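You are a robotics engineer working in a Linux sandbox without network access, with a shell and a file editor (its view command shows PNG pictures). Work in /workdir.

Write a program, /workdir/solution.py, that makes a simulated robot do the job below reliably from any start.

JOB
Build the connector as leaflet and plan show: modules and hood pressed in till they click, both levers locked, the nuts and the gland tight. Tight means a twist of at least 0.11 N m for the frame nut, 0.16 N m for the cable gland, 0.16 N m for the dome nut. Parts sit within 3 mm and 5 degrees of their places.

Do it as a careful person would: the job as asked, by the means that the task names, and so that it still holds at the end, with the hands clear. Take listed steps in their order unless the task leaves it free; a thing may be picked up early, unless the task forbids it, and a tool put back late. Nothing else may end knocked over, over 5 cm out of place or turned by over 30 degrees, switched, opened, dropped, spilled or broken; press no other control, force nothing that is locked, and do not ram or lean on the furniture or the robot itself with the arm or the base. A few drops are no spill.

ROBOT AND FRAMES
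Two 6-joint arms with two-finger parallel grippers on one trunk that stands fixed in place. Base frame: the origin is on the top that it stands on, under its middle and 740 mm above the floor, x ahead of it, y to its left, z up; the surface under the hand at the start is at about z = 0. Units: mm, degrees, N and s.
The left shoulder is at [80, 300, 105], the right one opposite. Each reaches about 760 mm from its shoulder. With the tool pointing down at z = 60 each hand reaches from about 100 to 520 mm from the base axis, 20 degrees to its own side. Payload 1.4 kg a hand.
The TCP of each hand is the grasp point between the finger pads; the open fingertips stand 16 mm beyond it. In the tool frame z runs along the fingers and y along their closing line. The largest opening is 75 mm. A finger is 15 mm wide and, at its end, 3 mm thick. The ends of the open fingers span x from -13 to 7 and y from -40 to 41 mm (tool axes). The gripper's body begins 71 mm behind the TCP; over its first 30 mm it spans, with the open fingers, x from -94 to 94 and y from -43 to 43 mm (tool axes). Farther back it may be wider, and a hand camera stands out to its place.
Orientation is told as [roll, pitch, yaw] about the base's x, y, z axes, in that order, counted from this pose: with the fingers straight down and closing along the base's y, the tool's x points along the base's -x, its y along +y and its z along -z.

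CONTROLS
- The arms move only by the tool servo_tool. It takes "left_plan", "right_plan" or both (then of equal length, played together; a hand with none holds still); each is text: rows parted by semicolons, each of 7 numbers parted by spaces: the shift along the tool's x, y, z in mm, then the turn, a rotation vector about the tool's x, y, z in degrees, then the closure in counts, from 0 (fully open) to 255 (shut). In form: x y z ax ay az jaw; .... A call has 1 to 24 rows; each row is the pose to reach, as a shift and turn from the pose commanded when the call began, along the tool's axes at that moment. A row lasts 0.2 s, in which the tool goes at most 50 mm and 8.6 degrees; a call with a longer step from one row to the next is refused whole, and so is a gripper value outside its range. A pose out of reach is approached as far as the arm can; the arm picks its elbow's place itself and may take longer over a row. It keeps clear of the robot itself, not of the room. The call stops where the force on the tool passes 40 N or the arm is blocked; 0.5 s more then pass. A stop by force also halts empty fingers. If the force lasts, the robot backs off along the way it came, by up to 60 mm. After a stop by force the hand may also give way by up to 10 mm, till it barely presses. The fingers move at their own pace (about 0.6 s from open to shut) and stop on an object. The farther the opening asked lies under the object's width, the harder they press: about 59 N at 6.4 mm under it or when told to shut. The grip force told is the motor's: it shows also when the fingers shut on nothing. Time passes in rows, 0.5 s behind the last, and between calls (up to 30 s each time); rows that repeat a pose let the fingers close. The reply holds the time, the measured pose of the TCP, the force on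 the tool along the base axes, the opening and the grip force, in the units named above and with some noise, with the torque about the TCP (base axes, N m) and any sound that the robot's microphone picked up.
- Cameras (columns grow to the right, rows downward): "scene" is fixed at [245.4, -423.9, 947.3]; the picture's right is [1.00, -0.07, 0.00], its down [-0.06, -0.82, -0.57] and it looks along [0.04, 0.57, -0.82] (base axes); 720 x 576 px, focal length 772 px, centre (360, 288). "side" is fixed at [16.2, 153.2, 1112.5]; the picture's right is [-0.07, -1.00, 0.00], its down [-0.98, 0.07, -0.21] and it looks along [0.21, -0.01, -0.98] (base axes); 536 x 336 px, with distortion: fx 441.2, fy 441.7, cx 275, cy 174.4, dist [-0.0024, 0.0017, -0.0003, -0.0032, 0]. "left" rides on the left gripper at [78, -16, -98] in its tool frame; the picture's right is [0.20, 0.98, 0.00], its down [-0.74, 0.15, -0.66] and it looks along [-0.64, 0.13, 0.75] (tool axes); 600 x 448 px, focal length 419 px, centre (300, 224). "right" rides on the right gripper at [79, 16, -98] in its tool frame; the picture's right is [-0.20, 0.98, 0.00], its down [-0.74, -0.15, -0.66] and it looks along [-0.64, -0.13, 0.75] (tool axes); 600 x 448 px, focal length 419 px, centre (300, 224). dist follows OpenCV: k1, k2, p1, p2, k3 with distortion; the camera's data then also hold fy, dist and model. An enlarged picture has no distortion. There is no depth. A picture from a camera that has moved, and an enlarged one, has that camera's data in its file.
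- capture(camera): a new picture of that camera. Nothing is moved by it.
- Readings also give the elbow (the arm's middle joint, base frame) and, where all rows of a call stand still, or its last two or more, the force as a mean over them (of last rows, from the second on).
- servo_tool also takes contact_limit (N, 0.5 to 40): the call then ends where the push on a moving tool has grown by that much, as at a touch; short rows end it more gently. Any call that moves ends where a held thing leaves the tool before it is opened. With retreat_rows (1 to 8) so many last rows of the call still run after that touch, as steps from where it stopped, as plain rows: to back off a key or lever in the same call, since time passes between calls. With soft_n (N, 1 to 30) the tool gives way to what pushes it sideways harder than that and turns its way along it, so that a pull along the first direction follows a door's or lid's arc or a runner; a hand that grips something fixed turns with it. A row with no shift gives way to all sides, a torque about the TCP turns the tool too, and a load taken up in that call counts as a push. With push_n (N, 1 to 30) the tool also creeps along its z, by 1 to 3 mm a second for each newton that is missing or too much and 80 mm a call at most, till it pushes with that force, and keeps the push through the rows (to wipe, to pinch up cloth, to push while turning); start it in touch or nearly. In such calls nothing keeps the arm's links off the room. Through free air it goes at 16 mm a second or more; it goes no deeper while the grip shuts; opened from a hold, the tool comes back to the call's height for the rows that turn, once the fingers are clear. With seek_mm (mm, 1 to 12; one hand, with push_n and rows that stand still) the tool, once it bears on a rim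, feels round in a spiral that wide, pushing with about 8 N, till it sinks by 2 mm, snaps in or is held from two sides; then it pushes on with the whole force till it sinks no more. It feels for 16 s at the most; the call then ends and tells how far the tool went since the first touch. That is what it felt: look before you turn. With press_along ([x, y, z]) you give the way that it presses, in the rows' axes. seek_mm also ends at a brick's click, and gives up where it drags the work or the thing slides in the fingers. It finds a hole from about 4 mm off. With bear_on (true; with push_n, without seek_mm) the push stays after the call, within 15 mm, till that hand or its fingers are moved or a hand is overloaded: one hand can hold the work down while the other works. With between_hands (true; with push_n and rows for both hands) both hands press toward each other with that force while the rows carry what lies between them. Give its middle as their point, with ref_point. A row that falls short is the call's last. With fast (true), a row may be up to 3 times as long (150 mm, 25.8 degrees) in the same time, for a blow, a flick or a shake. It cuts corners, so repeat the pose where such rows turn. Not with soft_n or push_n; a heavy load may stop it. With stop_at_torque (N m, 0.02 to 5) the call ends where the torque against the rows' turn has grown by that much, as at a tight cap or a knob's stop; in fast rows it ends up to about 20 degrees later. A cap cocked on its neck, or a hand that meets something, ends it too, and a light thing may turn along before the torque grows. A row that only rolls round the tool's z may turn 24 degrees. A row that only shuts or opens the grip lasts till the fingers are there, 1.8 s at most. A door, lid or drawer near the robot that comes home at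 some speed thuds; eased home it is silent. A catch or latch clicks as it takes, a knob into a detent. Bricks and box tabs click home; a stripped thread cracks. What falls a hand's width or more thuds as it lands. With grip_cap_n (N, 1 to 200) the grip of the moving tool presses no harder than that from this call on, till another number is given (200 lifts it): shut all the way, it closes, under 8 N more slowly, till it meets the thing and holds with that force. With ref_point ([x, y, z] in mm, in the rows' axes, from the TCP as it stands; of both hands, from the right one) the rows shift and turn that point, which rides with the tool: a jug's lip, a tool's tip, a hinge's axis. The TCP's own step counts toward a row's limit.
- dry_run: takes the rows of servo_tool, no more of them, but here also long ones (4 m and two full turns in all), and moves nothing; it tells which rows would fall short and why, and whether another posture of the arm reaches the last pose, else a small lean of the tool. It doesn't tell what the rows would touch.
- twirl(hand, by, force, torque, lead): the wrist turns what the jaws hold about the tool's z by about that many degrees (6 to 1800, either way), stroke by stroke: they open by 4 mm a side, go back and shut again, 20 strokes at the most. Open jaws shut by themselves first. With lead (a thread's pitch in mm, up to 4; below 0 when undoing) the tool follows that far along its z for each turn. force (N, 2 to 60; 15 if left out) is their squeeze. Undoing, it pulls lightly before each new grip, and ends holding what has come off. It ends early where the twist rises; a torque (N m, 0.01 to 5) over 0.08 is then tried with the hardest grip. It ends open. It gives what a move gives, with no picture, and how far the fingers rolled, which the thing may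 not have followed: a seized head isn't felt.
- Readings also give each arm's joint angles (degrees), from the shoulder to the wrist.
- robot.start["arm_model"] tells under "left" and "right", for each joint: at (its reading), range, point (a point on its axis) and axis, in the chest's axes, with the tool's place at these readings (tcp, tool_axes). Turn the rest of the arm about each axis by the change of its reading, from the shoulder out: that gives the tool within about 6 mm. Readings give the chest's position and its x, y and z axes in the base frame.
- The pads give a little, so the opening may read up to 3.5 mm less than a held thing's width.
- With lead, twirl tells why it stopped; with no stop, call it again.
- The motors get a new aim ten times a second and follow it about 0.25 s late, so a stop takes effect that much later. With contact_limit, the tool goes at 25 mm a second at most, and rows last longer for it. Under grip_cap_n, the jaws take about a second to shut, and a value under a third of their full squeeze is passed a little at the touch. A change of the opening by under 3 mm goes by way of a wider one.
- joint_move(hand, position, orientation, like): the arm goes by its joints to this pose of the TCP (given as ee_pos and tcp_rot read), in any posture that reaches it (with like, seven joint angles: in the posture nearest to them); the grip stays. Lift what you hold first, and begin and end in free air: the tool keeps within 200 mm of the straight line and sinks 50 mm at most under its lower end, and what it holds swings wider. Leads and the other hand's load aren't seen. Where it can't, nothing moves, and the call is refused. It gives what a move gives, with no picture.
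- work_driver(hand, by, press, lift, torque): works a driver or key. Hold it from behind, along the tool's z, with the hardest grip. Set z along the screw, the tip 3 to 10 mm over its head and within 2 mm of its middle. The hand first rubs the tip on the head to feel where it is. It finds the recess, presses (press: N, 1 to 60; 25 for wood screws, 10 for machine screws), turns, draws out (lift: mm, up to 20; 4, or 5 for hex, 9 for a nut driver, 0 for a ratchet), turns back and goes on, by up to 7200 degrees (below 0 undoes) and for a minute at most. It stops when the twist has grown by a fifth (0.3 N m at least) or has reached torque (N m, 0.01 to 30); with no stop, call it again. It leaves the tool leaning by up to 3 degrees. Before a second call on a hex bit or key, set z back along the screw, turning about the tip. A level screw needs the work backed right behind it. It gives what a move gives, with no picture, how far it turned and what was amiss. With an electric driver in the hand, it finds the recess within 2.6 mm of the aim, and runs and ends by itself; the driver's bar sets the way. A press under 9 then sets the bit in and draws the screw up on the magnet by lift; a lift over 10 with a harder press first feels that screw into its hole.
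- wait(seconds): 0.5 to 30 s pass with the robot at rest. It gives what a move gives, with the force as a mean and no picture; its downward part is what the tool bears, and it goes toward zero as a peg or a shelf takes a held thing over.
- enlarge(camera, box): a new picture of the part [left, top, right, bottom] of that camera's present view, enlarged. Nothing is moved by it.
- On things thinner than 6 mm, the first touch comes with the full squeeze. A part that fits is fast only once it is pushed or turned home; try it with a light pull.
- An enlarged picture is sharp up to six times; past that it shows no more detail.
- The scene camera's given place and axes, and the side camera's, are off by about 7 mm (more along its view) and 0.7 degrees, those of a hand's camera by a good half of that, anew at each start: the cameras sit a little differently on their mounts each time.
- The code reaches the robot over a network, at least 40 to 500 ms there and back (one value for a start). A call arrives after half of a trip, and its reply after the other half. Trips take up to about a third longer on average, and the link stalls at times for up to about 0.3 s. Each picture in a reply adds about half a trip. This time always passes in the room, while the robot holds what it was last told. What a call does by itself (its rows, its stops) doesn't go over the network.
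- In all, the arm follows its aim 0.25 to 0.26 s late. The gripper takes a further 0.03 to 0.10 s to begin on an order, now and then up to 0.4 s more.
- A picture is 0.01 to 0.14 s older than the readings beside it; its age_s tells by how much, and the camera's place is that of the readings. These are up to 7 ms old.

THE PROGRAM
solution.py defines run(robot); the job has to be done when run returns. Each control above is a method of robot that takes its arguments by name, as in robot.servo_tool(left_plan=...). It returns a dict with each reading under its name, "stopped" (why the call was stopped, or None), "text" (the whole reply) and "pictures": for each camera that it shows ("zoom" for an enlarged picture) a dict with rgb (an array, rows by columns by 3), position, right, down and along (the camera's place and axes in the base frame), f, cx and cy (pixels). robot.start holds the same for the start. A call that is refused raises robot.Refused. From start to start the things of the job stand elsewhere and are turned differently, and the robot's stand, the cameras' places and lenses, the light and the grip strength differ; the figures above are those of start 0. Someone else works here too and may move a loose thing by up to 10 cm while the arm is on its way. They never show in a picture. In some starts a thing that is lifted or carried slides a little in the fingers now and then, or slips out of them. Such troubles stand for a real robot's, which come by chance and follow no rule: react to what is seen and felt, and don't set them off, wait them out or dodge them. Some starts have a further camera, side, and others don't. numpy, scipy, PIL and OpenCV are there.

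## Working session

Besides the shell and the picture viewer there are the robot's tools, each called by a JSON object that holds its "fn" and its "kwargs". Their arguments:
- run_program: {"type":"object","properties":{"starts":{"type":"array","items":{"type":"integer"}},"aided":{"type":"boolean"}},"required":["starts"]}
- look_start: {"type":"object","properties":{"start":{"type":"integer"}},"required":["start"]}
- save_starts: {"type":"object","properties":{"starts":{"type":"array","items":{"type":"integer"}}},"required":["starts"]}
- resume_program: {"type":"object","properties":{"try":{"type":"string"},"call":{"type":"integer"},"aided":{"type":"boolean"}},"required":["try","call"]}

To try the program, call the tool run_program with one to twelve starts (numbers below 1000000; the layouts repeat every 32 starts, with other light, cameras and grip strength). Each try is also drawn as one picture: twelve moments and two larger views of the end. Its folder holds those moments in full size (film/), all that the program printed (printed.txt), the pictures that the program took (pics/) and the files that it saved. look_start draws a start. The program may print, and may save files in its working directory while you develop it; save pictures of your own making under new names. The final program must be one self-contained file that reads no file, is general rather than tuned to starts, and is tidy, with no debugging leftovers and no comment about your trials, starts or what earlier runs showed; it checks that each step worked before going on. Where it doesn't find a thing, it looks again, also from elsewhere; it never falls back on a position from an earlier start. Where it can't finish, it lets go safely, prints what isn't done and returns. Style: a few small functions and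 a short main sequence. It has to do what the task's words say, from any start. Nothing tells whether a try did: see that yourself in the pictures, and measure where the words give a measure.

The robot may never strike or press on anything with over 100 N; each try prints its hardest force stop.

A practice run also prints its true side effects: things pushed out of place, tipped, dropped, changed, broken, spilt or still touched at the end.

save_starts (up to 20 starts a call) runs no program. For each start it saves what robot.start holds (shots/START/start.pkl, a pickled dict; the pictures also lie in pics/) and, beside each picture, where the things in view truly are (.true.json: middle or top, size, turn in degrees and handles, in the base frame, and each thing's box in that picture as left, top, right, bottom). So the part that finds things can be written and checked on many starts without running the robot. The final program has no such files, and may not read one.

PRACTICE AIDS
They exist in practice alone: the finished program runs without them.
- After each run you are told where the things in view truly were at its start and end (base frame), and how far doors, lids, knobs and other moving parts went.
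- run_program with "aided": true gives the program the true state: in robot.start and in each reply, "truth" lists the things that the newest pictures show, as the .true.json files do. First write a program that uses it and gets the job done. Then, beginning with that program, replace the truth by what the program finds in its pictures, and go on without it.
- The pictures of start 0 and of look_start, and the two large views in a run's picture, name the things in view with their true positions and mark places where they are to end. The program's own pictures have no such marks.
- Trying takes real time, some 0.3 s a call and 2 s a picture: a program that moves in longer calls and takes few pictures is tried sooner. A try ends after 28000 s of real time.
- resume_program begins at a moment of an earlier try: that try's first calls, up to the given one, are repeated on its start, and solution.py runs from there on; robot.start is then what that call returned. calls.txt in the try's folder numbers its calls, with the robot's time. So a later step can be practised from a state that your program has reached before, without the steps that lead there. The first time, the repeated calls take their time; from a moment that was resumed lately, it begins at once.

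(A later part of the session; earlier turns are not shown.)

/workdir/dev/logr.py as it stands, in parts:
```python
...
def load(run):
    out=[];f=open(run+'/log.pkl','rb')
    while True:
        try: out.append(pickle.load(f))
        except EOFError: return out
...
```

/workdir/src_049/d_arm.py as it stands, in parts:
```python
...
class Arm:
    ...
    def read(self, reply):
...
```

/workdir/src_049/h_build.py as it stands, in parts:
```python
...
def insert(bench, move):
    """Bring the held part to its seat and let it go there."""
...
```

View /workdir/pics/m.png

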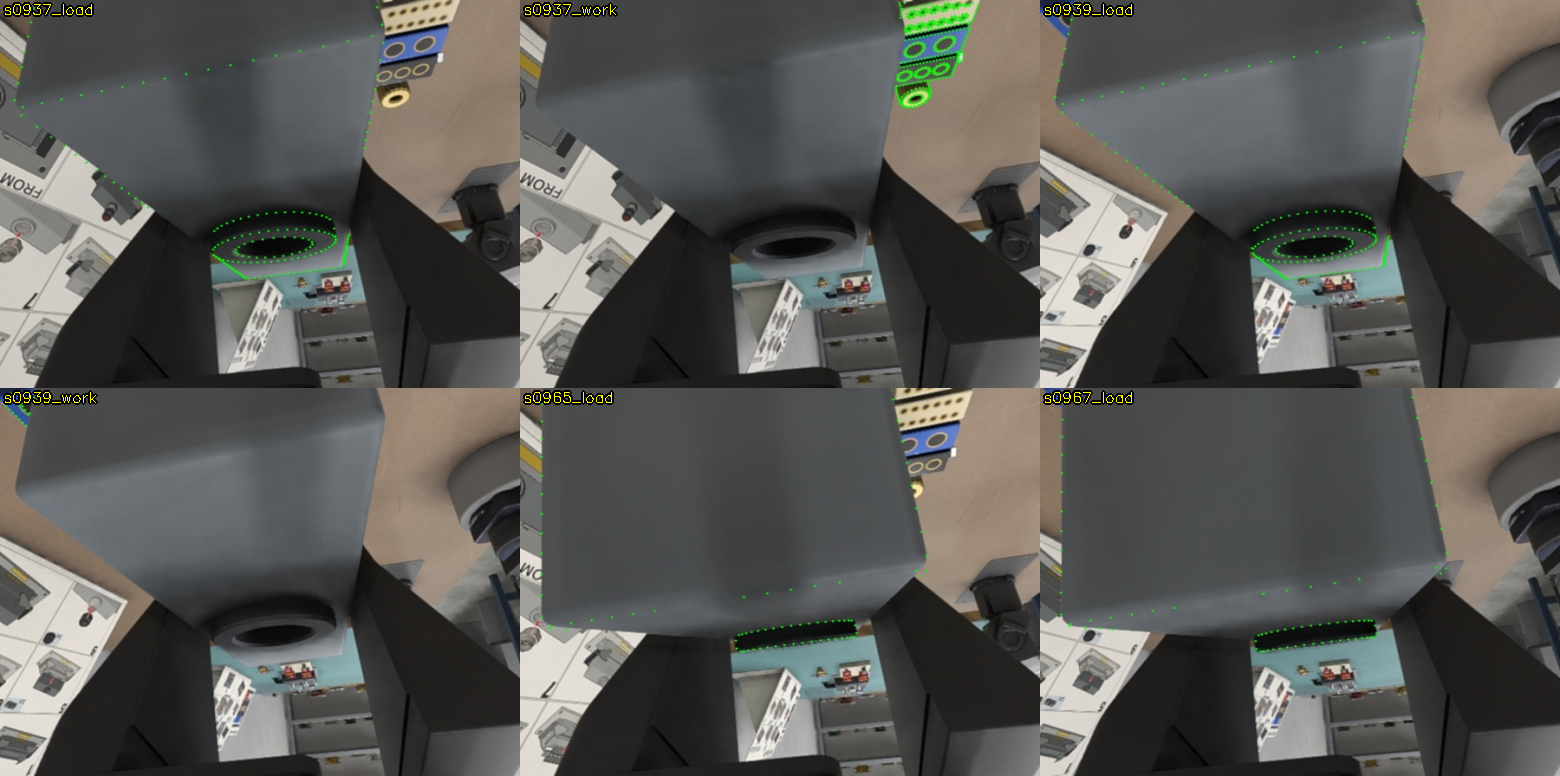

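```bash
cd /workdir && for r in runs/04[3-9]_*; do awk -v r=$r '/ move /{m=$3" "$4} / seek /{print r,m,$0} /does not go in/{print r,$0}' $r/dbg.txt; done | cut -c6-150 | head -60; echo; for r in runs/04[3-9]_*; do grep -h "move hood" $r/dbg.txt | sed "s|^|$r |" ; done | cut -c6-130
```

```text
043_start35 signal module #588 seek 7.05 [-0.42 0.28 7.05 -0.71 -0.19 -0.80] [-0.30 -0.80 -0.90]
043_start35 signal module #639 seek 4.57 [1.98 -0.89 4.57 -1.08 0.13 -0.39] [-0.30 0.20 -0.30]
043_start37 frame True #159 seek 16.92 [1.38 -2.88 16.9 -2.37 -2.65 -0.27] [-1.40 2.80 -1.20]
043_start37 frame True #163 seek 16.90 [3.03 -4.55 16.9 -4.70 -4.60 -0.06] [-1.00 1.20 -0.70]
043_start37 power module #510 seek 4.76 [1.44 0.22 4.76 -0.04 -0.79 -0.14] [-0.10 -0.60 0.30]
043_start40 frame True #426 seek 0.77 [1.50 -0.57 0.77 -2.10 -1.19 0.16] [-0.10 -0.30 -0.90]
043_start40 air module #1543 seek 4.92 [3.22 -0.71 4.92 -0.89 -1.58 -0.09] [0.80 -0.20 -0.80]
043_start44 hood True #768 seek 18.80 [-1.12 6.50 18.8 4.48 -1.42 0.54] [4.50 -0.10 1.50]
043_start44 hood True #787 seek -7.91 [1.33 9.18 -7.91 4.93 -0.01 -0.14] [-0.20 0.90 0.40]
043_start47 frame True #150 seek 0.37 [-0.74 0.82 0.37 0.39 -1.19 -0.02] [0.60 -0.50 -0.20]
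045_start76 power module #474 seek 17.93 [1.81 0.03 17.9 1.94 -1.16 0.47] [0.20 -0.40 0.70]
045_start76 hood True #777 seek 22.38 [-1.39 1.44 22.4 2.47 -1.97 -0.08] [-0.50 0.20 -0.80]
045_start76 hood True #792 seek 16.74 [0.95 3.41 16.7 2.94 0.07 0.38] [0.60 0.00 0.60]
045_start76 hood True #796 seek 1.09 [2.16 1.82 1.09 -1.30 0.03 0.18] [0.80 -1.00 -0.40]
045_start79 signal module #766 seek 17.36 [-0.19 -3.31 17.4 -4.01 -0.53 1.31] [0.70 -0.50 -0.10]
045_start84 air module #516 seek 38.55 [6.51 -3.32 38.6 -2.92 -9.04 -0.08] [-1.70 -4.00 -1.70]
045_start84 hood True #817 seek -0.30 [-0.57 -0.32 -0.30 -3.41 -0.20 0.18] [-0.10 -0.40 -0.50]
048_start101 frame nut #307 seek 0.86 [9.03 6.30 0.86 0.65 -3.03 0.42] [0.00 -0.50 -0.10]
048_start101 power module #779 seek 2.84 [0.93 -0.81 2.84 -0.09 -0.49 -0.58] [1.40 1.80 -1.70]
048_start104 frame nut #212 seek 3.14 [2.71 -0.20 3.14 -1.26 -0.35 0.12] [0.50 -0.40 -0.70]
048_start104 signal module #616 seek 22.11 [7.14 0.83 22.1 -10.0 -12.6 4.80] [-4.10 -2.10 -1.60]
048_start104 signal module #634 seek 20.95 [9.23 -6.26 20.9 -4.34 -11.3 2.89] [3.00 0.90 2.10]
048_start104 signal module #650 seek 20.84 [7.18 -1.29 20.8 -8.09 -12.4 5.15] [-0.50 -0.40 0.40]
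048_start104 #651 TROUBLE the signal module does not go in
048_start104 power module #852 seek 4.83 [2.05 -0.20 4.83 -0.69 -1.09 -0.42] [-0.50 -0.30 0.10]
048_start111 frame nut #163 seek 4.40 [2.25 0.89 4.40 1.20 0.17 -0.71] [0.00 -1.10 -0.10]
048_start116 hood True #847 seek -5.71 [-1.25 2.45 -5.71 2.63 0.24 -0.39] [-0.50 0.90 -3.00]
048_start127 air module #684 seek 19.16 [-0.05 0.58 19.2 1.14 -0.23 1.35] [-0.20 1.60 -0.50]
049_start105 power module #460 seek 4.27 [2.03 -0.11 4.27 -0.36 -0.42 -0.31] [0.20 0.40 -0.10]
049_start105 bung True #920 seek -1.26 [3.12 -1.40 -1.26 -0.33 -2.63 -0.27] [-0.50 0.70 -0.50]
049_start123 frame True #125 seek 9.98 [0.35 0.09 9.98 -2.03 -0.34 -1.24] [0.90 0.70 0.70]
049_start123 frame True #129 seek 0.33 [1.52 0.90 0.33 0.92 0.35 -0.19] [-1.40 -0.70 -1.30]
049_start143 signal module #740 seek 17.41 [0.27 -3.56 17.4 -4.97 0.56 -0.00] [-1.70 -1.00 -0.80]
049_start143 hood True #905 seek 3.35 [0.57 -1.86 3.35 -7.34 0.11 0.29] [0.00 -0.30 -0.30]
049_start143 hood True #909 seek -1.67 [0.48 -5.08 -1.67 -7.74 -0.27 0.08] [-0.20 0.00 -0.10]
049_start159 hood True #869 seek 15.59 [1.25 -2.05 15.6 -2.02 -2.59 0.44] [-0.60 -0.30 -0.80]
049_start159 hood True #873 seek 15.14 [0.49 -2.29 15.1 -1.73 -4.55 1.22] [1.10 -0.80 -1.80]
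049_start159 hood True #891 seek 15.42 [1.11 -3.23 15.4 -3.34 -2.76 1.21] [0.00 0.40 -2.10]
049_start159 hood True #895 seek 14.48 [0.93 -3.47 14.5 -3.38 -4.40 1.78] [1.00 0.70 0.90]
049_start99 air module #657 seek 6.75 [-0.68 0.32 6.75 0.33 0.66 0.13] [0.00 -0.10 -0.10]
049_start99 hood True #953 seek 13.68 [-0.65 4.00 13.7 3.52 -0.62 -1.00] [1.10 -0.90 0.20]
049_start99 hood True #957 seek 9.68 [-0.54 7.93 9.68 2.48 -1.38 -2.31] [0.20 -0.40 -0.90]
049_start99 hood True #961 seek 9.58 [0.20 9.15 9.58 4.10 -2.75 -1.22] [-2.00 -0.10 0.80]
049_start99 hood True #1019 seek 2.41 [1.18 4.84 2.41 4.93 -0.11 0.08] [-0.40 -0.50 0.70]

043_start35 #850 move hood False hood left (50.2, 60.2) 1.02 0.00 [255.1 171.0 0.00]
043_start35 #873 move hood True hood right (50.2, 60.2) 27.00 27.00 [292.5 -203.3 59.5]
043_start40 #1675 move hood True hood left (50.2, 60.2) 18.22 18.00 [293.1 -13.6 59.5]
043_start43 #748 move hood True hood right (50.2, 60.2) 17.98 18.00 [284.3 -118.9 59.5]
043_start44 #739 move hood True hood left (50.2, 60.2) 1.06 0.00 [279.6 290.5 59.5]
045_start76 #748 move hood True hood left (50.2, 60.2) 1.45 0.00 [280.2 289.0 59.5]
045_start84 #783 move hood True hood left (50.2, 60.2) 8.55 9.00 [279.6 88.0 59.5]
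048_start101 #795 move hood True hood left (50.2, 60.2) 17.37 18.00 [287.0 -9.94 59.5]
048_start104 #868 move hood True hood left (50.2, 60.2) 17.84 18.00 [294.0 -14.0 59.5]
048_start108 #779 move hood True hood left (50.2, 60.2) 0.67 0.00 [279.8 290.0 59.5]
048_start111 #911 move hood True hood right (50.2, 60.2) 8.72 9.00 [351.1 -228.6 59.5]
048_start116 #821 move hood True hood left (50.2, 60.2) 9.17 9.00 [279.8 88.0 59.5]
049_start105 #725 move hood True hood left (50.2, 60.2) 1.65 0.00 [272.7 294.3 59.5]
049_start105 #735 move hood True hood left (50.2, 60.2) 19.00 18.00 [272.7 294.3 59.5]
049_start123 #703 move hood True hood left (50.2, 60.2) 1.21 0.00 [266.7 298.5 59.5]
049_start143 #873 move hood True hood right (50.2, 60.2) 9.11 9.00 [349.6 -228.1 59.5]
049_start159 #840 move hood True hood left (50.2, 60.2) 8.98 9.00 [280.3 98.8 59.5]
049_start99 #890 move hood False hood right (50.2, 60.2) 36.58 54.00 [181.9 136.1 77.0]
049_start99 #898 move hood False hood left (50.2, 60.2) 1.34 0.00 [211.9 168.9 0.00]
049_start99 #921 move hood True hood right (50.2, 60.2) 27.00 27.00 [292.8 -204.9 59.5]
049_start99 #975 move hood False hood left (50.2, 60.2) 4.45 9.00 [166.7 183.2 0.00]
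049_start99 #984 move hood True hood right (50.2, 60.2) 27.70 27.00 [292.8 -204.9 59.5]awk: fatal: cannot open file `runs/044_start5/dbg.txt' for reading: No such file or directory
awk: fatal: cannot open file `runs/046_start5/dbg.txt' for reading: No such file or directory
awk: fatal: cannot open file `runs/047_start5/dbg.txt' for reading: No such file or directory
grep: runs/044_start5/dbg.txt: No such file or directory
grep: runs/046_start5/dbg.txt: No such file or directory
grep: runs/047_start5/dbg.txt: No such file or directory
```

```bash
cd /workdir && cat > /tmp/h2.py <<'E'
import sys;sys.path.insert(0,'/workdir/dev')
import logr,numpy as np,glob,re,pickle,os
TR=pickle.load(open('/workdir/truth_all.pkl','rb'))
for r in sorted(glob.glob('/workdir/runs/04[3-9]_*')):
    if not os.path.exists(r+'/dbg.txt'): continue
    lines=open(r+'/dbg.txt').read().split('\n');on=False;want={}
    for l in lines:
        if ' move ' in l: on='move hood True' in l
        if 'CHECKPOINT' in l: on=False
        if on and (' lower ' in l or ' seek ' in l or ' load ' in l or ' work ' in l): want.setdefault(int(l.split()[0][1:]),[]).append(l)
    if not want: continue
    s=int(r.split('start')[1])%32;b=[t for t in TR[s] if 'base' in t['name']][0]
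    print(r[-14:],b['centre'],b['yaw'])
    for n,name,kw,rep,tag in logr.load(r):
        if n in want and rep and rep.get('truth'):
            h=[t for t in rep['truth'] if 'hood' in t['name']]
            for l in want[n]:
                if ' lower ' in l and float(l.split()[2]) in(27,6): continue
                print('   ',re.sub(r'\] \[.*','',l)[:75].ljust(76),h and ' lower' in l and (np.array(h[0]['centre'])-b['centre']).round(0).tolist()[:2]+[h[0]['centre'][2]-91,h[0]['yaw'],h[0].get('tilt')] or '')
E
python3 /tmp/h2.py | head -230
```

```text
Traceback (most recent call last):
  File "/tmp/h2.py", line 12, in <module>
    s=int(r.split('start')[1])%32;b=[t for t in TR[s] if 'base' in t['name']][0]
                                    ~~~~~~~~~~~~~~~~~~~~~~~~~~~~~~~~~~~~~~~~~^^^
IndexError: list index out of range
```

```bash
cd /workdir && python3 -c "
import pickle
T=pickle.load(open('truth_all.pkl','rb'));print([t['name'] for t in T[3]])"; grep -n "def true_base" -A8 dev/harness.py
```

```text
['module frame', 'sealing bung', 'frame nut', 'frame nut', 'power module', 'air module', 'signal module', 'signal module', 'air module', 'power module', 'connector hood', 'cable gland', 'dome nut', 'right locking lever', 'left locking lever', 'module holder']
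54:def true_base(lay):
55-    from ortho import BY
56-    return pose(348.5,-231,rz=45) if lay==15 else pose(283,-10 if lay==26 else BY[lay])
57-def from_truth(bench,lay):
58-    TR=pickle.load(open('/workdir/truth_all.pkl','rb'))[lay];W=bench.base.pose@inv(true_base(lay))
59-    bench.fixtures=[t for t in bench.fixtures if t.name!='unsurveyed']
60-    for t in TR:
61-        n=NAMES.get(t['name'],t['name'])
62-        if n in KINDS: bench.parts.append(Part(KINDS[n],W@pose(*t['centre'][:2],t['foot_top_z'][0],rz=t['yaw']-90*(n in('frame','hood')))))
```

```bash
cd /workdir && sed -i "s|b=\[t for t in TR\[s\] if 'base' in t\['name'\]\]\[0\]|from ortho import BY;b=dict(centre=[348.5,-231,0] if s==15 else [283,-10 if s==26 else BY[s],0],yaw=45*(s==15))|" /tmp/h2.py && python3 /tmp/h2.py | head -230
```

```text
ns/043_start35 [283, -210, 0] 0
    #890 load hood 0.29 [-0.13 -0.06 1.40 0.83 -0.47 -0.02] 50.70                
    #890 work 0.59 [0.48 1.10 0.46 0.04 -0.57 -0.23]                             
    #892 load hood 0.31 [0.08 0.66 0.81 0.44 0.31 -0.46] 50.70                   
    #892 work 0.61 [0.14 0.00 0.55 0.23 -0.25 -0.32]                             
    #903 lower 34.00 34.93 [1.92 -2.39 34.9 -0.82 -0.18 0.04                     [1.0, -2.0, 35.0, -90.0, 1]
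    #905 lower 20.00 19.39 [-0.47 -2.17 19.4 -0.79 0.09 -0.13                    [-1.0, -1.0, 20.0, -90.0, 1]
    #906 lower 13.00 12.46 [-0.62 -2.05 12.5 -0.83 -0.18 0.24                    [-2.0, -2.0, 13.0, -90.0, 1]
    #908 lower -1.00 -1.04 [0.66 -0.07 -1.04 0.00 0.02 -0.09                     [0.0, 0.0, 0.0, -90.0, 0]
    #911 work 0.78 [0.13 0.26 0.18 0.01 -0.37 -0.23]                             
    #914 work 0.57 [-0.00 0.86 -0.18 -0.00 -0.01 -0.03]                          
ns/043_start40 [283, -10, 0] 0
    #1692 load hood 0.32 [-0.21 -0.77 -0.62 -0.08 -0.14 -0.39] 50.50             
    #1692 work 0.58 [0.26 -0.23 -0.22 0.20 0.10 -0.30]                           
    #1700 lower 34.00 36.22 [0.40 0.10 36.2 -0.04 -0.02 0.32                     [0.0, -2.0, 34.0, 90.0, 0]
    #1702 lower 20.00 19.60 [-0.54 1.04 19.6 0.25 0.28 -0.05                     [0.0, -1.0, 18.0, 90.0, 1]
    #1703 lower 13.00 13.14 [-0.02 -0.87 13.1 -0.13 -0.03 -0.08                  [0.0, -3.0, 11.0, 90.0, 0]
    #1705 lower -1.00 1.01 [-0.19 2.14 1.01 0.17 -0.11 0.06                      [0.0, 0.0, 0.0, 90.0, 0]
    #1708 work 0.84 [0.71 0.88 -0.14 0.07 0.12 0.38]                             
    #1711 work 0.64 [0.59 0.85 0.38 0.12 0.34 0.18]                              
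ns/043_start43 [283, -110, 0] 0
    #763 load hood 0.37 [-0.29 0.52 -1.05 0.15 0.11 0.28] 50.50                  
    #763 work 0.63 [0.42 -1.08 0.69 0.16 -0.27 -0.21]                            
    #765 load hood 0.34 [-0.23 -0.22 0.01 -0.02 0.22 -0.02] 50.50                
    #765 work 0.71 [-0.24 0.87 -0.20 -0.06 0.03 0.14]                            
    #769 lower 34.00 35.58 [0.39 -0.24 35.6 0.17 0.09 -0.22                      [0.0, 1.0, 34.0, -90.0, 0]
    #771 lower 20.00 20.00 [-0.33 -0.20 20.0 -0.13 0.00 0.05                     [0.0, 0.0, 19.0, -90.0, 0]
    #772 lower 13.00 13.29 [-0.17 -0.02 13.3 -0.03 -0.10 0.02                    [0.0, 1.0, 12.0, -90.0, 0]
    #774 lower -1.00 0.61 [0.16 -1.11 0.61 -0.14 -0.08 0.12                      [0.0, 0.0, 0.0, -90.0, 0]
    #777 work 0.84 [0.56 -0.61 -0.01 0.02 0.01 -0.02]                            
    #780 work 0.49 [1.29 0.63 -0.08 0.10 -0.01 0.09]                             
ns/043_start44 [283, 290, 0] 0
    #755 load hood 0.65 [-0.19 -0.95 -0.89 0.15 0.07 -0.08] 50.90                
    #755 work 0.36 [-0.11 -1.15 -3.33 0.37 -0.43 -1.21]                          
    #762 lower 34.00 34.73 [0.32 0.19 34.7 0.06 0.13 -0.18                       [0.0, -3.0, 31.0, -91.0, 1]
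    #764 lower 20.00 22.91 [0.25 -0.51 22.9 0.05 -0.47 0.12                      [-1.0, -3.0, 19.0, -91.0, 0]
    #765 lower 13.00 20.98 [0.94 1.25 21.0 0.14 -0.97 0.02                       [-1.0, -2.0, 17.0, -91.0, 2]
    #768 seek 18.80 [-1.12 6.50 18.8 4.48 -1.42 0.54                             
    #771 load hood 0.65 [-0.09 -6.25 0.05 -9.31 0.07 -0.09] 50.90                
    #771 work 0.40 [-1.65 -0.76 -3.06 0.81 -0.08 -0.10]                          
    #779 lower 34.00 35.35 [0.26 1.10 35.3 -0.10 -0.02 0.03                      [0.0, -3.0, 31.0, -90.0, 1]
    #781 lower 20.00 19.54 [0.00 0.44 19.5 -0.10 -0.02 -0.07                     [-1.0, -3.0, 15.0, -90.0, 1]
    #782 lower 13.00 13.73 [-0.06 0.26 13.7 -0.20 -0.12 0.01                     [-1.0, -3.0, 10.0, -90.0, 1]
    #784 lower -1.00 4.71 [1.21 1.34 4.71 0.60 -0.62 -0.07                       [-1.0, -1.0, 1.0, -90.0, 1]
    #787 seek -7.91 [1.33 9.18 -7.91 4.93 -0.01 -0.14                            
    #790 work 0.68 [-0.94 0.92 0.43 0.02 0.18 -0.15]                             
    #796 work 0.54 [-0.00 1.20 0.30 0.00 -0.01 0.02]                             
ns/045_start76 [283, 290, 0] 0
    #764 load hood 0.63 [-0.30 -0.35 -0.43 0.51 0.17 0.07] 50.70                 
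    #764 work 0.44 [-2.17 -0.05 -2.88 0.89 0.36 -0.18]                           
    #771 lower 34.00 35.10 [0.02 -0.35 35.1 -0.02 -0.02 0.06                     [-2.0, -3.0, 32.0, -90.0, 1]
    #773 lower 20.00 22.29 [-0.57 0.33 22.3 -0.02 -0.02 -0.14                    [-3.0, -2.0, 19.0, -90.0, 1]
    #774 lower 13.00 21.85 [-0.32 0.63 21.9 -0.13 -0.72 -0.13                    [-3.0, -2.0, 19.0, -90.0, 0]
    #777 seek 22.38 [-1.39 1.44 22.4 2.47 -1.97 -0.08                            
    #780 load hood 0.65 [-0.12 -1.90 0.23 -3.10 0.17 -0.26] 50.70                
    #780 work 0.44 [-2.01 -0.29 -3.02 0.78 0.36 -0.06]                           
    #786 lower 34.00 34.94 [0.13 -0.08 34.9 -0.08 -0.09 -0.12                    [-1.0, -3.0, 31.0, -90.0, 0]
    #788 lower 20.00 22.34 [0.73 -0.17 22.3 -0.08 -0.19 -0.03                    [-1.0, -3.0, 19.0, -90.0, 0]
    #789 lower 13.00 22.20 [0.62 -0.16 22.2 -0.20 -1.09 0.03                     [-2.0, -3.0, 19.0, -90.0, 1]
    #792 seek 16.74 [0.95 3.41 16.7 2.94 0.07 0.38                               
    #796 seek 1.09 [2.16 1.82 1.09 -1.30 0.03 0.18                               
    #797 lower -1.00 0.99 [2.36 2.12 0.99 -1.30 0.03 0.28                        [0.0, 0.0, 0.0, -90.0, 0]
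    #800 work 0.79 [-0.57 0.75 0.23 -0.02 0.60 -0.21]                            
ns/045_start84 [283, 90, 0] 0
    #799 load hood 0.46 [-0.16 -0.59 -0.46 -0.10 -0.13 -0.21] 50.90              
    #799 work 0.65 [0.89 1.23 0.42 0.12 -0.39 0.29]                              
    #801 load hood 0.44 [-0.03 0.53 0.13 -0.10 -0.01 -0.12] 50.90                
    #801 work 0.70 [-0.53 -0.49 0.65 0.21 0.26 -0.20]                            
    #809 lower 34.00 35.64 [-0.66 -0.15 35.6 0.11 0.03 0.09                      [0.0, -1.0, 35.0, -90.0, 0]
    #811 lower 20.00 20.05 [0.23 1.08 20.1 0.21 0.13 -0.02                       [0.0, -1.0, 20.0, -90.0, 0]
    #812 lower 13.00 13.36 [-0.26 -0.54 13.4 -0.29 0.12 0.07                     [0.0, -2.0, 13.0, -90.0, 0]
    #814 lower -1.00 4.95 [0.35 -1.42 4.95 -0.28 -0.18 0.12                      [0.0, -3.0, 5.0, -90.0, 2]
    #817 seek -0.30 [-0.57 -0.32 -0.30 -3.41 -0.20 0.18                          
    #820 work 0.86 [0.58 0.21 0.37 0.06 0.15 0.06]                               
s/048_start101 [283, -10, 0] 0
    #811 load hood 0.40 [-0.35 -0.55 -0.47 -0.05 -0.22 -0.06] 50.50              
    #811 work 0.63 [0.68 0.42 0.93 -0.02 0.03 0.18]                              
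    #813 load hood 0.42 [0.09 -2.57 -0.27 0.37 0.11 0.18] 50.50                  
    #813 work 0.67 [0.32 -1.72 -0.68 0.03 0.01 -0.29]                            
    #820 lower 34.00 30.36 [-0.38 1.07 30.4 0.18 0.54 0.25                       [-1.0, 1.0, 29.0, 90.0, 0]
    #822 lower 20.00 18.55 [0.11 1.30 18.6 0.13 -0.23 0.11                       [0.0, 2.0, 18.0, 90.0, 1]
    #823 lower 13.00 16.40 [0.06 -0.25 16.4 -0.07 0.04 -0.29                     [0.0, 1.0, 16.0, 90.0, 1]
    #825 lower -1.00 1.00 [-0.41 -1.17 1.00 -0.39 -0.06 0.14                     [0.0, 0.0, 0.0, 90.0, 1]
    #828 work 0.77 [0.35 -0.62 0.13 0.01 0.00 0.12]                              
s/048_start104 [283, -10, 0] 0
    #882 load hood 0.36 [-0.11 -1.18 -1.83 0.59 0.02 -0.02] 50.70                
    #882 work 0.58 [0.87 1.79 0.39 0.01 0.02 0.37]                               
    #884 load hood 0.38 [-0.11 0.13 0.04 0.03 0.12 0.01] 50.70                   
    #884 work 0.59 [-0.12 -0.94 -0.52 -0.00 0.01 -0.09]                          
    #895 lower 34.00 33.33 [-0.66 1.54 33.3 0.41 0.11 0.07                       [0.0, 3.0, 33.0, 90.0, 1]
    #897 lower 20.00 19.19 [-0.56 -1.13 19.2 -0.17 -0.02 -0.22                   [0.0, 1.0, 19.0, 90.0, 1]
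    #898 lower 13.00 14.94 [1.03 -0.24 14.9 0.02 -0.02 -0.01                     [0.0, 1.0, 14.0, 90.0, 1]
    #900 lower -1.00 0.78 [-0.24 -0.82 0.78 -0.19 0.08 0.04                      [0.0, 1.0, 0.0, 90.0, 1]
    #903 work 0.77 [0.73 1.08 -0.44 0.01 -0.00 0.16]                             
    #906 work 0.50 [1.10 1.41 0.56 0.00 0.03 -0.06]                              
s/048_start108 [283, 290, 0] 0
    #794 load hood 0.56 [-0.33 0.91 0.42 0.17 0.14 0.19] 50.90                   
    #794 work 0.63 [-1.63 1.75 -0.56 0.05 -0.03 0.11]                            
    #800 lower 34.00 35.42 [0.89 -0.10 35.4 -0.09 -0.21 0.02                     [0.0, 0.0, 35.0, -90.0, 0]
    #802 lower 20.00 20.03 [0.66 0.81 20.0 0.01 -0.01 -0.08                      [0.0, 0.0, 19.0, -90.0, 1]
    #803 lower 13.00 12.83 [-0.12 -0.01 12.8 0.22 -0.02 0.02                     [-1.0, 1.0, 12.0, -90.0, 1]
    #805 lower -1.00 0.42 [0.82 -0.01 0.42 -0.09 -0.11 -0.28                     [0.0, 0.0, 0.0, -90.0, 0]
    #808 work 0.69 [-0.46 2.12 0.13 0.01 0.00 0.06]                              
s/048_start111 [348.5, -231, 0] 45
    #927 load hood 0.50 [0.04 -1.26 -0.88 0.03 -0.03 -0.25] 50.60                
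    #927 work 0.66 [-0.56 1.13 0.71 0.02 -0.01 0.20]                             
    #929 load hood 0.46 [0.05 -0.01 -0.04 -0.03 -0.04 0.01] 50.60                
    #929 work 0.59 [-0.65 -0.08 -0.05 0.05 -0.02 -0.09]                          
    #936 lower 34.00 35.72 [-1.84 0.85 35.7 0.19 -0.03 0.03                      [-2.0, -1.0, 35.0, -45.0, 0]
    #938 lower 20.00 18.92 [0.85 -0.27 18.9 -0.00 0.08 -0.09                     [0.0, 0.0, 19.0, -45.0, 1]
    #939 lower 13.00 12.31 [-0.03 0.17 12.3 -0.00 0.27 -0.13                     [-0.0, 0.0, 12.0, -45.0, 1]
    #941 lower -1.00 0.64 [1.01 0.02 0.64 -0.11 -0.12 -0.06                      [0.0, 0.0, 0.0, -45.0, 0]
    #944 work 0.81 [0.53 1.16 -0.26 0.00 -0.00 -0.04]                            
s/048_start116 [283, 90, 0] 0
    #836 load hood 0.47 [-0.26 -0.07 -0.58 0.05 -0.00 -0.45] 50.60               
    #836 work 0.61 [0.20 1.26 0.01 -0.01 0.01 -0.04]                             
    #838 load hood 0.45 [0.09 0.45 0.07 -0.13 -0.08 -0.13] 50.60                 
    #838 work 0.68 [-0.06 -0.73 -0.01 0.02 0.02 -0.29]                           
    #841 lower 34.00 32.76 [-0.58 0.47 32.8 0.42 0.17 -0.10                      [-1.0, -1.0, 32.0, -90.0, 1]
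    #843 lower 20.00 20.37 [0.43 0.15 20.4 -0.38 -0.06 0.13                      [0.0, -1.0, 20.0, -90.0, 0]
    #844 lower 13.00 18.15 [0.61 -1.03 18.2 -0.56 -0.56 0.10                     [1.0, -1.0, 18.0, -90.0, 1]
    #847 seek -5.71 [-1.25 2.45 -5.71 2.63 0.24 -0.39                            
    #847 lower -1.00 -5.71 [-1.25 2.45 -5.71 2.63 0.24 -0.39                     [0.0, 0.0, 0.0, -90.0, 0]
    #850 work 0.79 [-0.60 1.04 0.14 0.00 0.02 -0.06]                             
s/049_start105 [283, 290, 0] 0
    #750 load hood 0.47 [-0.11 0.94 0.06 -0.08 0.19 0.10] 50.70                  
    #750 work 0.68 [-0.23 0.69 -0.83 0.01 -0.00 0.09]                            
    #752 load hood 0.48 [-0.17 -0.13 0.03 -0.04 0.23 -0.01] 50.70                
    #752 work 0.64 [1.22 1.61 0.18 0.00 0.00 -0.00]                              
    #759 lower 34.00 34.05 [-0.76 0.64 34.0 0.04 0.23 0.29                       [-1.0, 1.0, 33.0, -90.0, 0]
    #761 lower 20.00 19.94 [0.79 0.24 19.9 -0.07 -0.34 -0.03                     [0.0, 0.0, 20.0, -90.0, 1]
    #762 lower 13.00 12.32 [-0.84 0.13 12.3 0.04 0.14 -0.05                      [-1.0, 0.0, 12.0, -90.0, 0]
    #764 lower -1.00 0.26 [0.65 -0.96 0.26 -0.06 -0.14 -0.25                     [0.0, 0.0, 0.0, -90.0, 0]
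    #767 work 0.83 [0.28 -0.09 -0.25 -0.00 0.00 0.01]                            
s/049_start123 [283, 290, 0] 0
    #721 load hood 0.51 [-0.05 0.50 0.04 0.08 -0.34 0.05] 50.60                  
    #721 work 0.63 [-0.81 -1.42 -0.01 0.09 -0.02 -0.01]                          
    #723 load hood 0.50 [0.11 -0.23 -0.17 -0.06 -0.02 -0.06] 50.60               
    #723 work 0.66 [-1.80 -1.47 0.14 0.02 -0.03 -0.22]                           
    #727 lower 34.00 35.02 [1.03 0.31 35.0 -0.06 -0.14 -0.10                     [-1.0, 0.0, 35.0, -90.0, 0]
    #729 lower 20.00 19.78 [0.74 0.27 19.8 -0.06 -0.04 -0.10                     [-1.0, 0.0, 20.0, -90.0, 0]
    #730 lower 13.00 14.01 [-0.32 -0.38 14.0 -0.04 0.26 -0.11                    [0.0, 1.0, 14.0, -90.0, 0]
    #732 lower -1.00 -0.19 [0.41 0.07 -0.19 0.17 0.07 -0.19                      [0.0, 0.0, 0.0, -90.0, 0]
    #735 work 0.67 [-0.73 -0.47 -0.08 0.00 -0.01 -0.05]                          
s/049_start143 [348.5, -231, 0] 45
    #889 load hood 0.49 [0.14 0.45 -0.19 0.03 0.04 -0.06] 50.70                  
    #889 work 0.71 [-0.48 0.60 0.79 0.02 -0.02 0.30]                             
    #891 load hood 0.48 [-0.04 -0.26 0.01 0.14 0.10 -0.03] 50.70                 
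    #891 work 0.62 [-1.23 -0.49 0.30 0.04 -0.00 -0.00]                           
    #899 lower 34.00 37.38 [1.18 -1.11 37.4 -0.17 -0.30 -0.30                    [2.0, 0.0, 37.0, -45.0, 0]
    #901 lower 20.00 18.91 [-1.07 0.78 18.9 0.21 0.29 0.20                       [-2.0, 0.0, 18.0, -45.0, 1]
    #902 lower 13.00 17.62 [-0.43 0.78 17.6 0.12 0.09 0.13                       [-0.0, -1.0, 18.0, -45.0, 1]
    #905 seek 3.35 [0.57 -1.86 3.35 -7.34 0.11 0.29                              
    #906 lower -1.00 3.05 [0.57 -1.86 3.05 -7.34 0.11 0.29                       [-2.0, 2.0, 3.0, -44.0, 3]
    #909 seek -1.67 [0.48 -5.08 -1.67 -7.74 -0.27 0.08                           
    #912 work 0.80 [0.87 0.01 0.24 -0.00 -0.00 0.06]                             
s/049_start159 [283, 90, 0] 0
    #854 load hood 0.44 [-0.20 -0.60 0.81 -0.29 -0.20 -0.25] 50.80               
    #854 work 0.60 [-0.15 1.49 -0.63 -0.00 -0.01 0.50]                           
    #856 load hood 0.42 [0.04 -0.04 -0.01 -0.00 -0.01 -0.02] 50.80               
    #856 work 0.66 [-0.24 0.36 -0.38 -0.01 0.00 -0.03]                           
    #863 lower 34.00 34.09 [-0.11 1.05 34.1 0.06 -0.23 0.10                      [0.0, 0.0, 33.0, 90.0, 0]
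    #865 lower 20.00 20.39 [0.77 0.48 20.4 -0.24 -0.02 0.18                      [1.0, -1.0, 20.0, 90.0, 0]
    #866 lower 13.00 18.50 [0.71 0.02 18.5 -0.24 0.08 0.16                       [1.0, -1.0, 18.0, 90.0, 0]
    #869 seek 15.59 [1.25 -2.05 15.6 -2.02 -2.59 0.44                            
    #873 seek 15.14 [0.49 -2.29 15.1 -1.73 -4.55 1.22                            
    #877 load hood 0.44 [-0.17 -0.04 0.20 -0.13 0.20 0.19] 50.70                 
    #877 work 0.61 [0.17 1.21 0.03 -0.04 -0.03 0.47]                             
    #879 load hood 0.41 [0.02 -0.07 -0.03 -0.03 0.02 -0.05] 50.70                
    #879 work 0.67 [-0.34 -0.07 -0.18 -0.01 0.00 -0.01]                          
    #885 lower 34.00 33.53 [-0.72 0.67 33.5 0.12 0.01 -0.07                      [0.0, -1.0, 33.0, 90.0, 0]
    #887 lower 20.00 20.89 [0.58 0.67 20.9 -0.09 -0.08 -0.04                     [1.0, 0.0, 21.0, 90.0, 0]
    #888 lower 13.00 18.65 [0.67 0.23 18.7 -0.08 -0.28 -0.02                     [2.0, 0.0, 18.0, 90.0, 0]
    #891 seek 15.42 [1.11 -3.23 15.4 -3.34 -2.76 1.21                            
    #895 seek 14.48 [0.93 -3.47 14.5 -3.38 -4.40 1.78                            
    #899 load hood 0.41 [-0.02 0.23 0.06 1.75 0.10 0.22] 50.70                   
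    #899 work 0.60 [-0.34 1.17 -0.50 0.03 0.00 0.42]                             
    #901 load hood 0.38 [0.03 0.17 0.04 -0.03 -0.02 -0.09] 50.70                 
    #901 work 0.68 [-0.58 0.08 -0.47 0.01 0.00 -0.05]                            
    #907 lower 34.00 35.12 [0.82 0.09 35.1 -0.15 -0.35 -0.05                     [1.0, 0.0, 35.0, 90.0, 0]
    #909 lower 20.00 20.38 [-0.96 -0.05 20.4 -0.24 0.13 0.07                     [-1.0, -1.0, 20.0, 90.0, 0]
    #910 lower 13.00 13.87 [-0.24 -0.46 13.9 -0.24 0.03 0.09                     [0.0, -1.0, 13.0, 90.0, 0]
    #912 lower -1.00 0.00 [-0.66 0.10 0.00 0.05 0.03 -0.22                       [0.0, 0.0, 0.0, 90.0, 0]
    #915 work 0.83 [0.70 0.75 -0.60 0.01 -0.00 0.16]                             
ns/049_start99 [283, -210, 0] 0
    #937 load hood 0.35 [-0.27 -0.04 0.49 -0.26 0.25 -0.28] 50.80                
    #937 work 0.65 [0.84 -0.37 -1.33 -0.01 0.01 -0.24]                           
    #939 load hood 0.37 [-0.05 -0.01 -0.18 0.15 -0.07 -0.02] 50.80               
    #939 work 0.62 [-0.37 -0.60 -0.48 0.00 0.00 -0.00]                           
    #947 lower 34.00 35.84 [0.38 -0.04 35.8 0.18 -0.12 0.14                      [-1.0, 1.0, 35.0, -90.0, 0]
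    #949 lower 20.00 18.51 [-0.29 -0.27 18.5 -0.20 0.01 -0.03                    [-2.0, 0.0, 18.0, -90.0, 1]
    #950 lower 13.00 17.91 [0.13 0.47 17.9 -0.02 -0.54 -0.49                     [-1.0, 0.0, 18.0, -91.0, 2]
    #953 seek 13.68 [-0.65 4.00 13.7 3.52 -0.62 -1.00                            
    #957 seek 9.68 [-0.54 7.93 9.68 2.48 -1.38 -2.31                             
    #958 lower -1.00 9.32 [-0.37 8.30 9.32 2.58 -1.48 -2.26                      [-3.0, 5.0, 10.0, -92.0, 8]
    #961 seek 9.58 [0.20 9.15 9.58 4.10 -2.75 -1.22                              
    #965 load hood 0.44 [0.03 -8.08 3.27 -11.7 0.02 0.36] 50.80                  
    #965 work 0.64 [0.94 -0.67 -1.14 -0.00 0.00 -0.19]                           
    #967 load hood 0.46 [0.05 0.24 0.09 0.32 0.00 -0.04] 50.80                   
    #967 work 0 [0.00 0.00 0.00 0.00 0.00 -0.00]                                 
    #967 TROUBLE the work cannot be made out                                     
    #1001 load hood 0.34 [-0.07 1.18 -0.04 1.54 -0.03 0.30] 50.80                
    #1001 work 0.61 [0.63 0.49 -0.53 0.01 -0.01 -0.05]                           
    #1003 load hood 0.32 [-0.02 -0.67 -0.17 -0.59 -0.03 -0.06] 50.80             
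    #1003 work 0.62 [0.72 -0.30 -0.01 0.04 0.21 -0.47]                           
    #1012 lower 34.00 31.78 [-0.19 -2.73 31.8 -0.59 -0.09 -0.07                  [-1.0, 0.0, 33.0, -91.0, 1]
    #1014 lower 20.00 19.22 [0.07 -2.61 19.2 -0.70 -0.08 0.12                    [-1.0, 0.0, 21.0, -91.0, 1]
    #1015 lower 13.00 15.74 [-0.15 -1.45 15.7 -0.68 -0.08 0.12                   [-1.0, 0.0, 17.0, -91.0, 1]
    #1019 seek 2.41 [1.18 4.84 2.41 4.93 -0.11 0.08                              
    #1020 lower -1.00 2.23 [1.61 4.72 2.23 4.91 -0.28 0.08                       [0.0, 3.0, 3.0, -90.0, 3]
    #1023 work 0.68 [0.25 -1.05 -0.08 0.01 0.01 -0.10]                           
    #1027 work 0.58 [1.73 -2.18 0.12 -0.00 0.01 -0.04]                           
```

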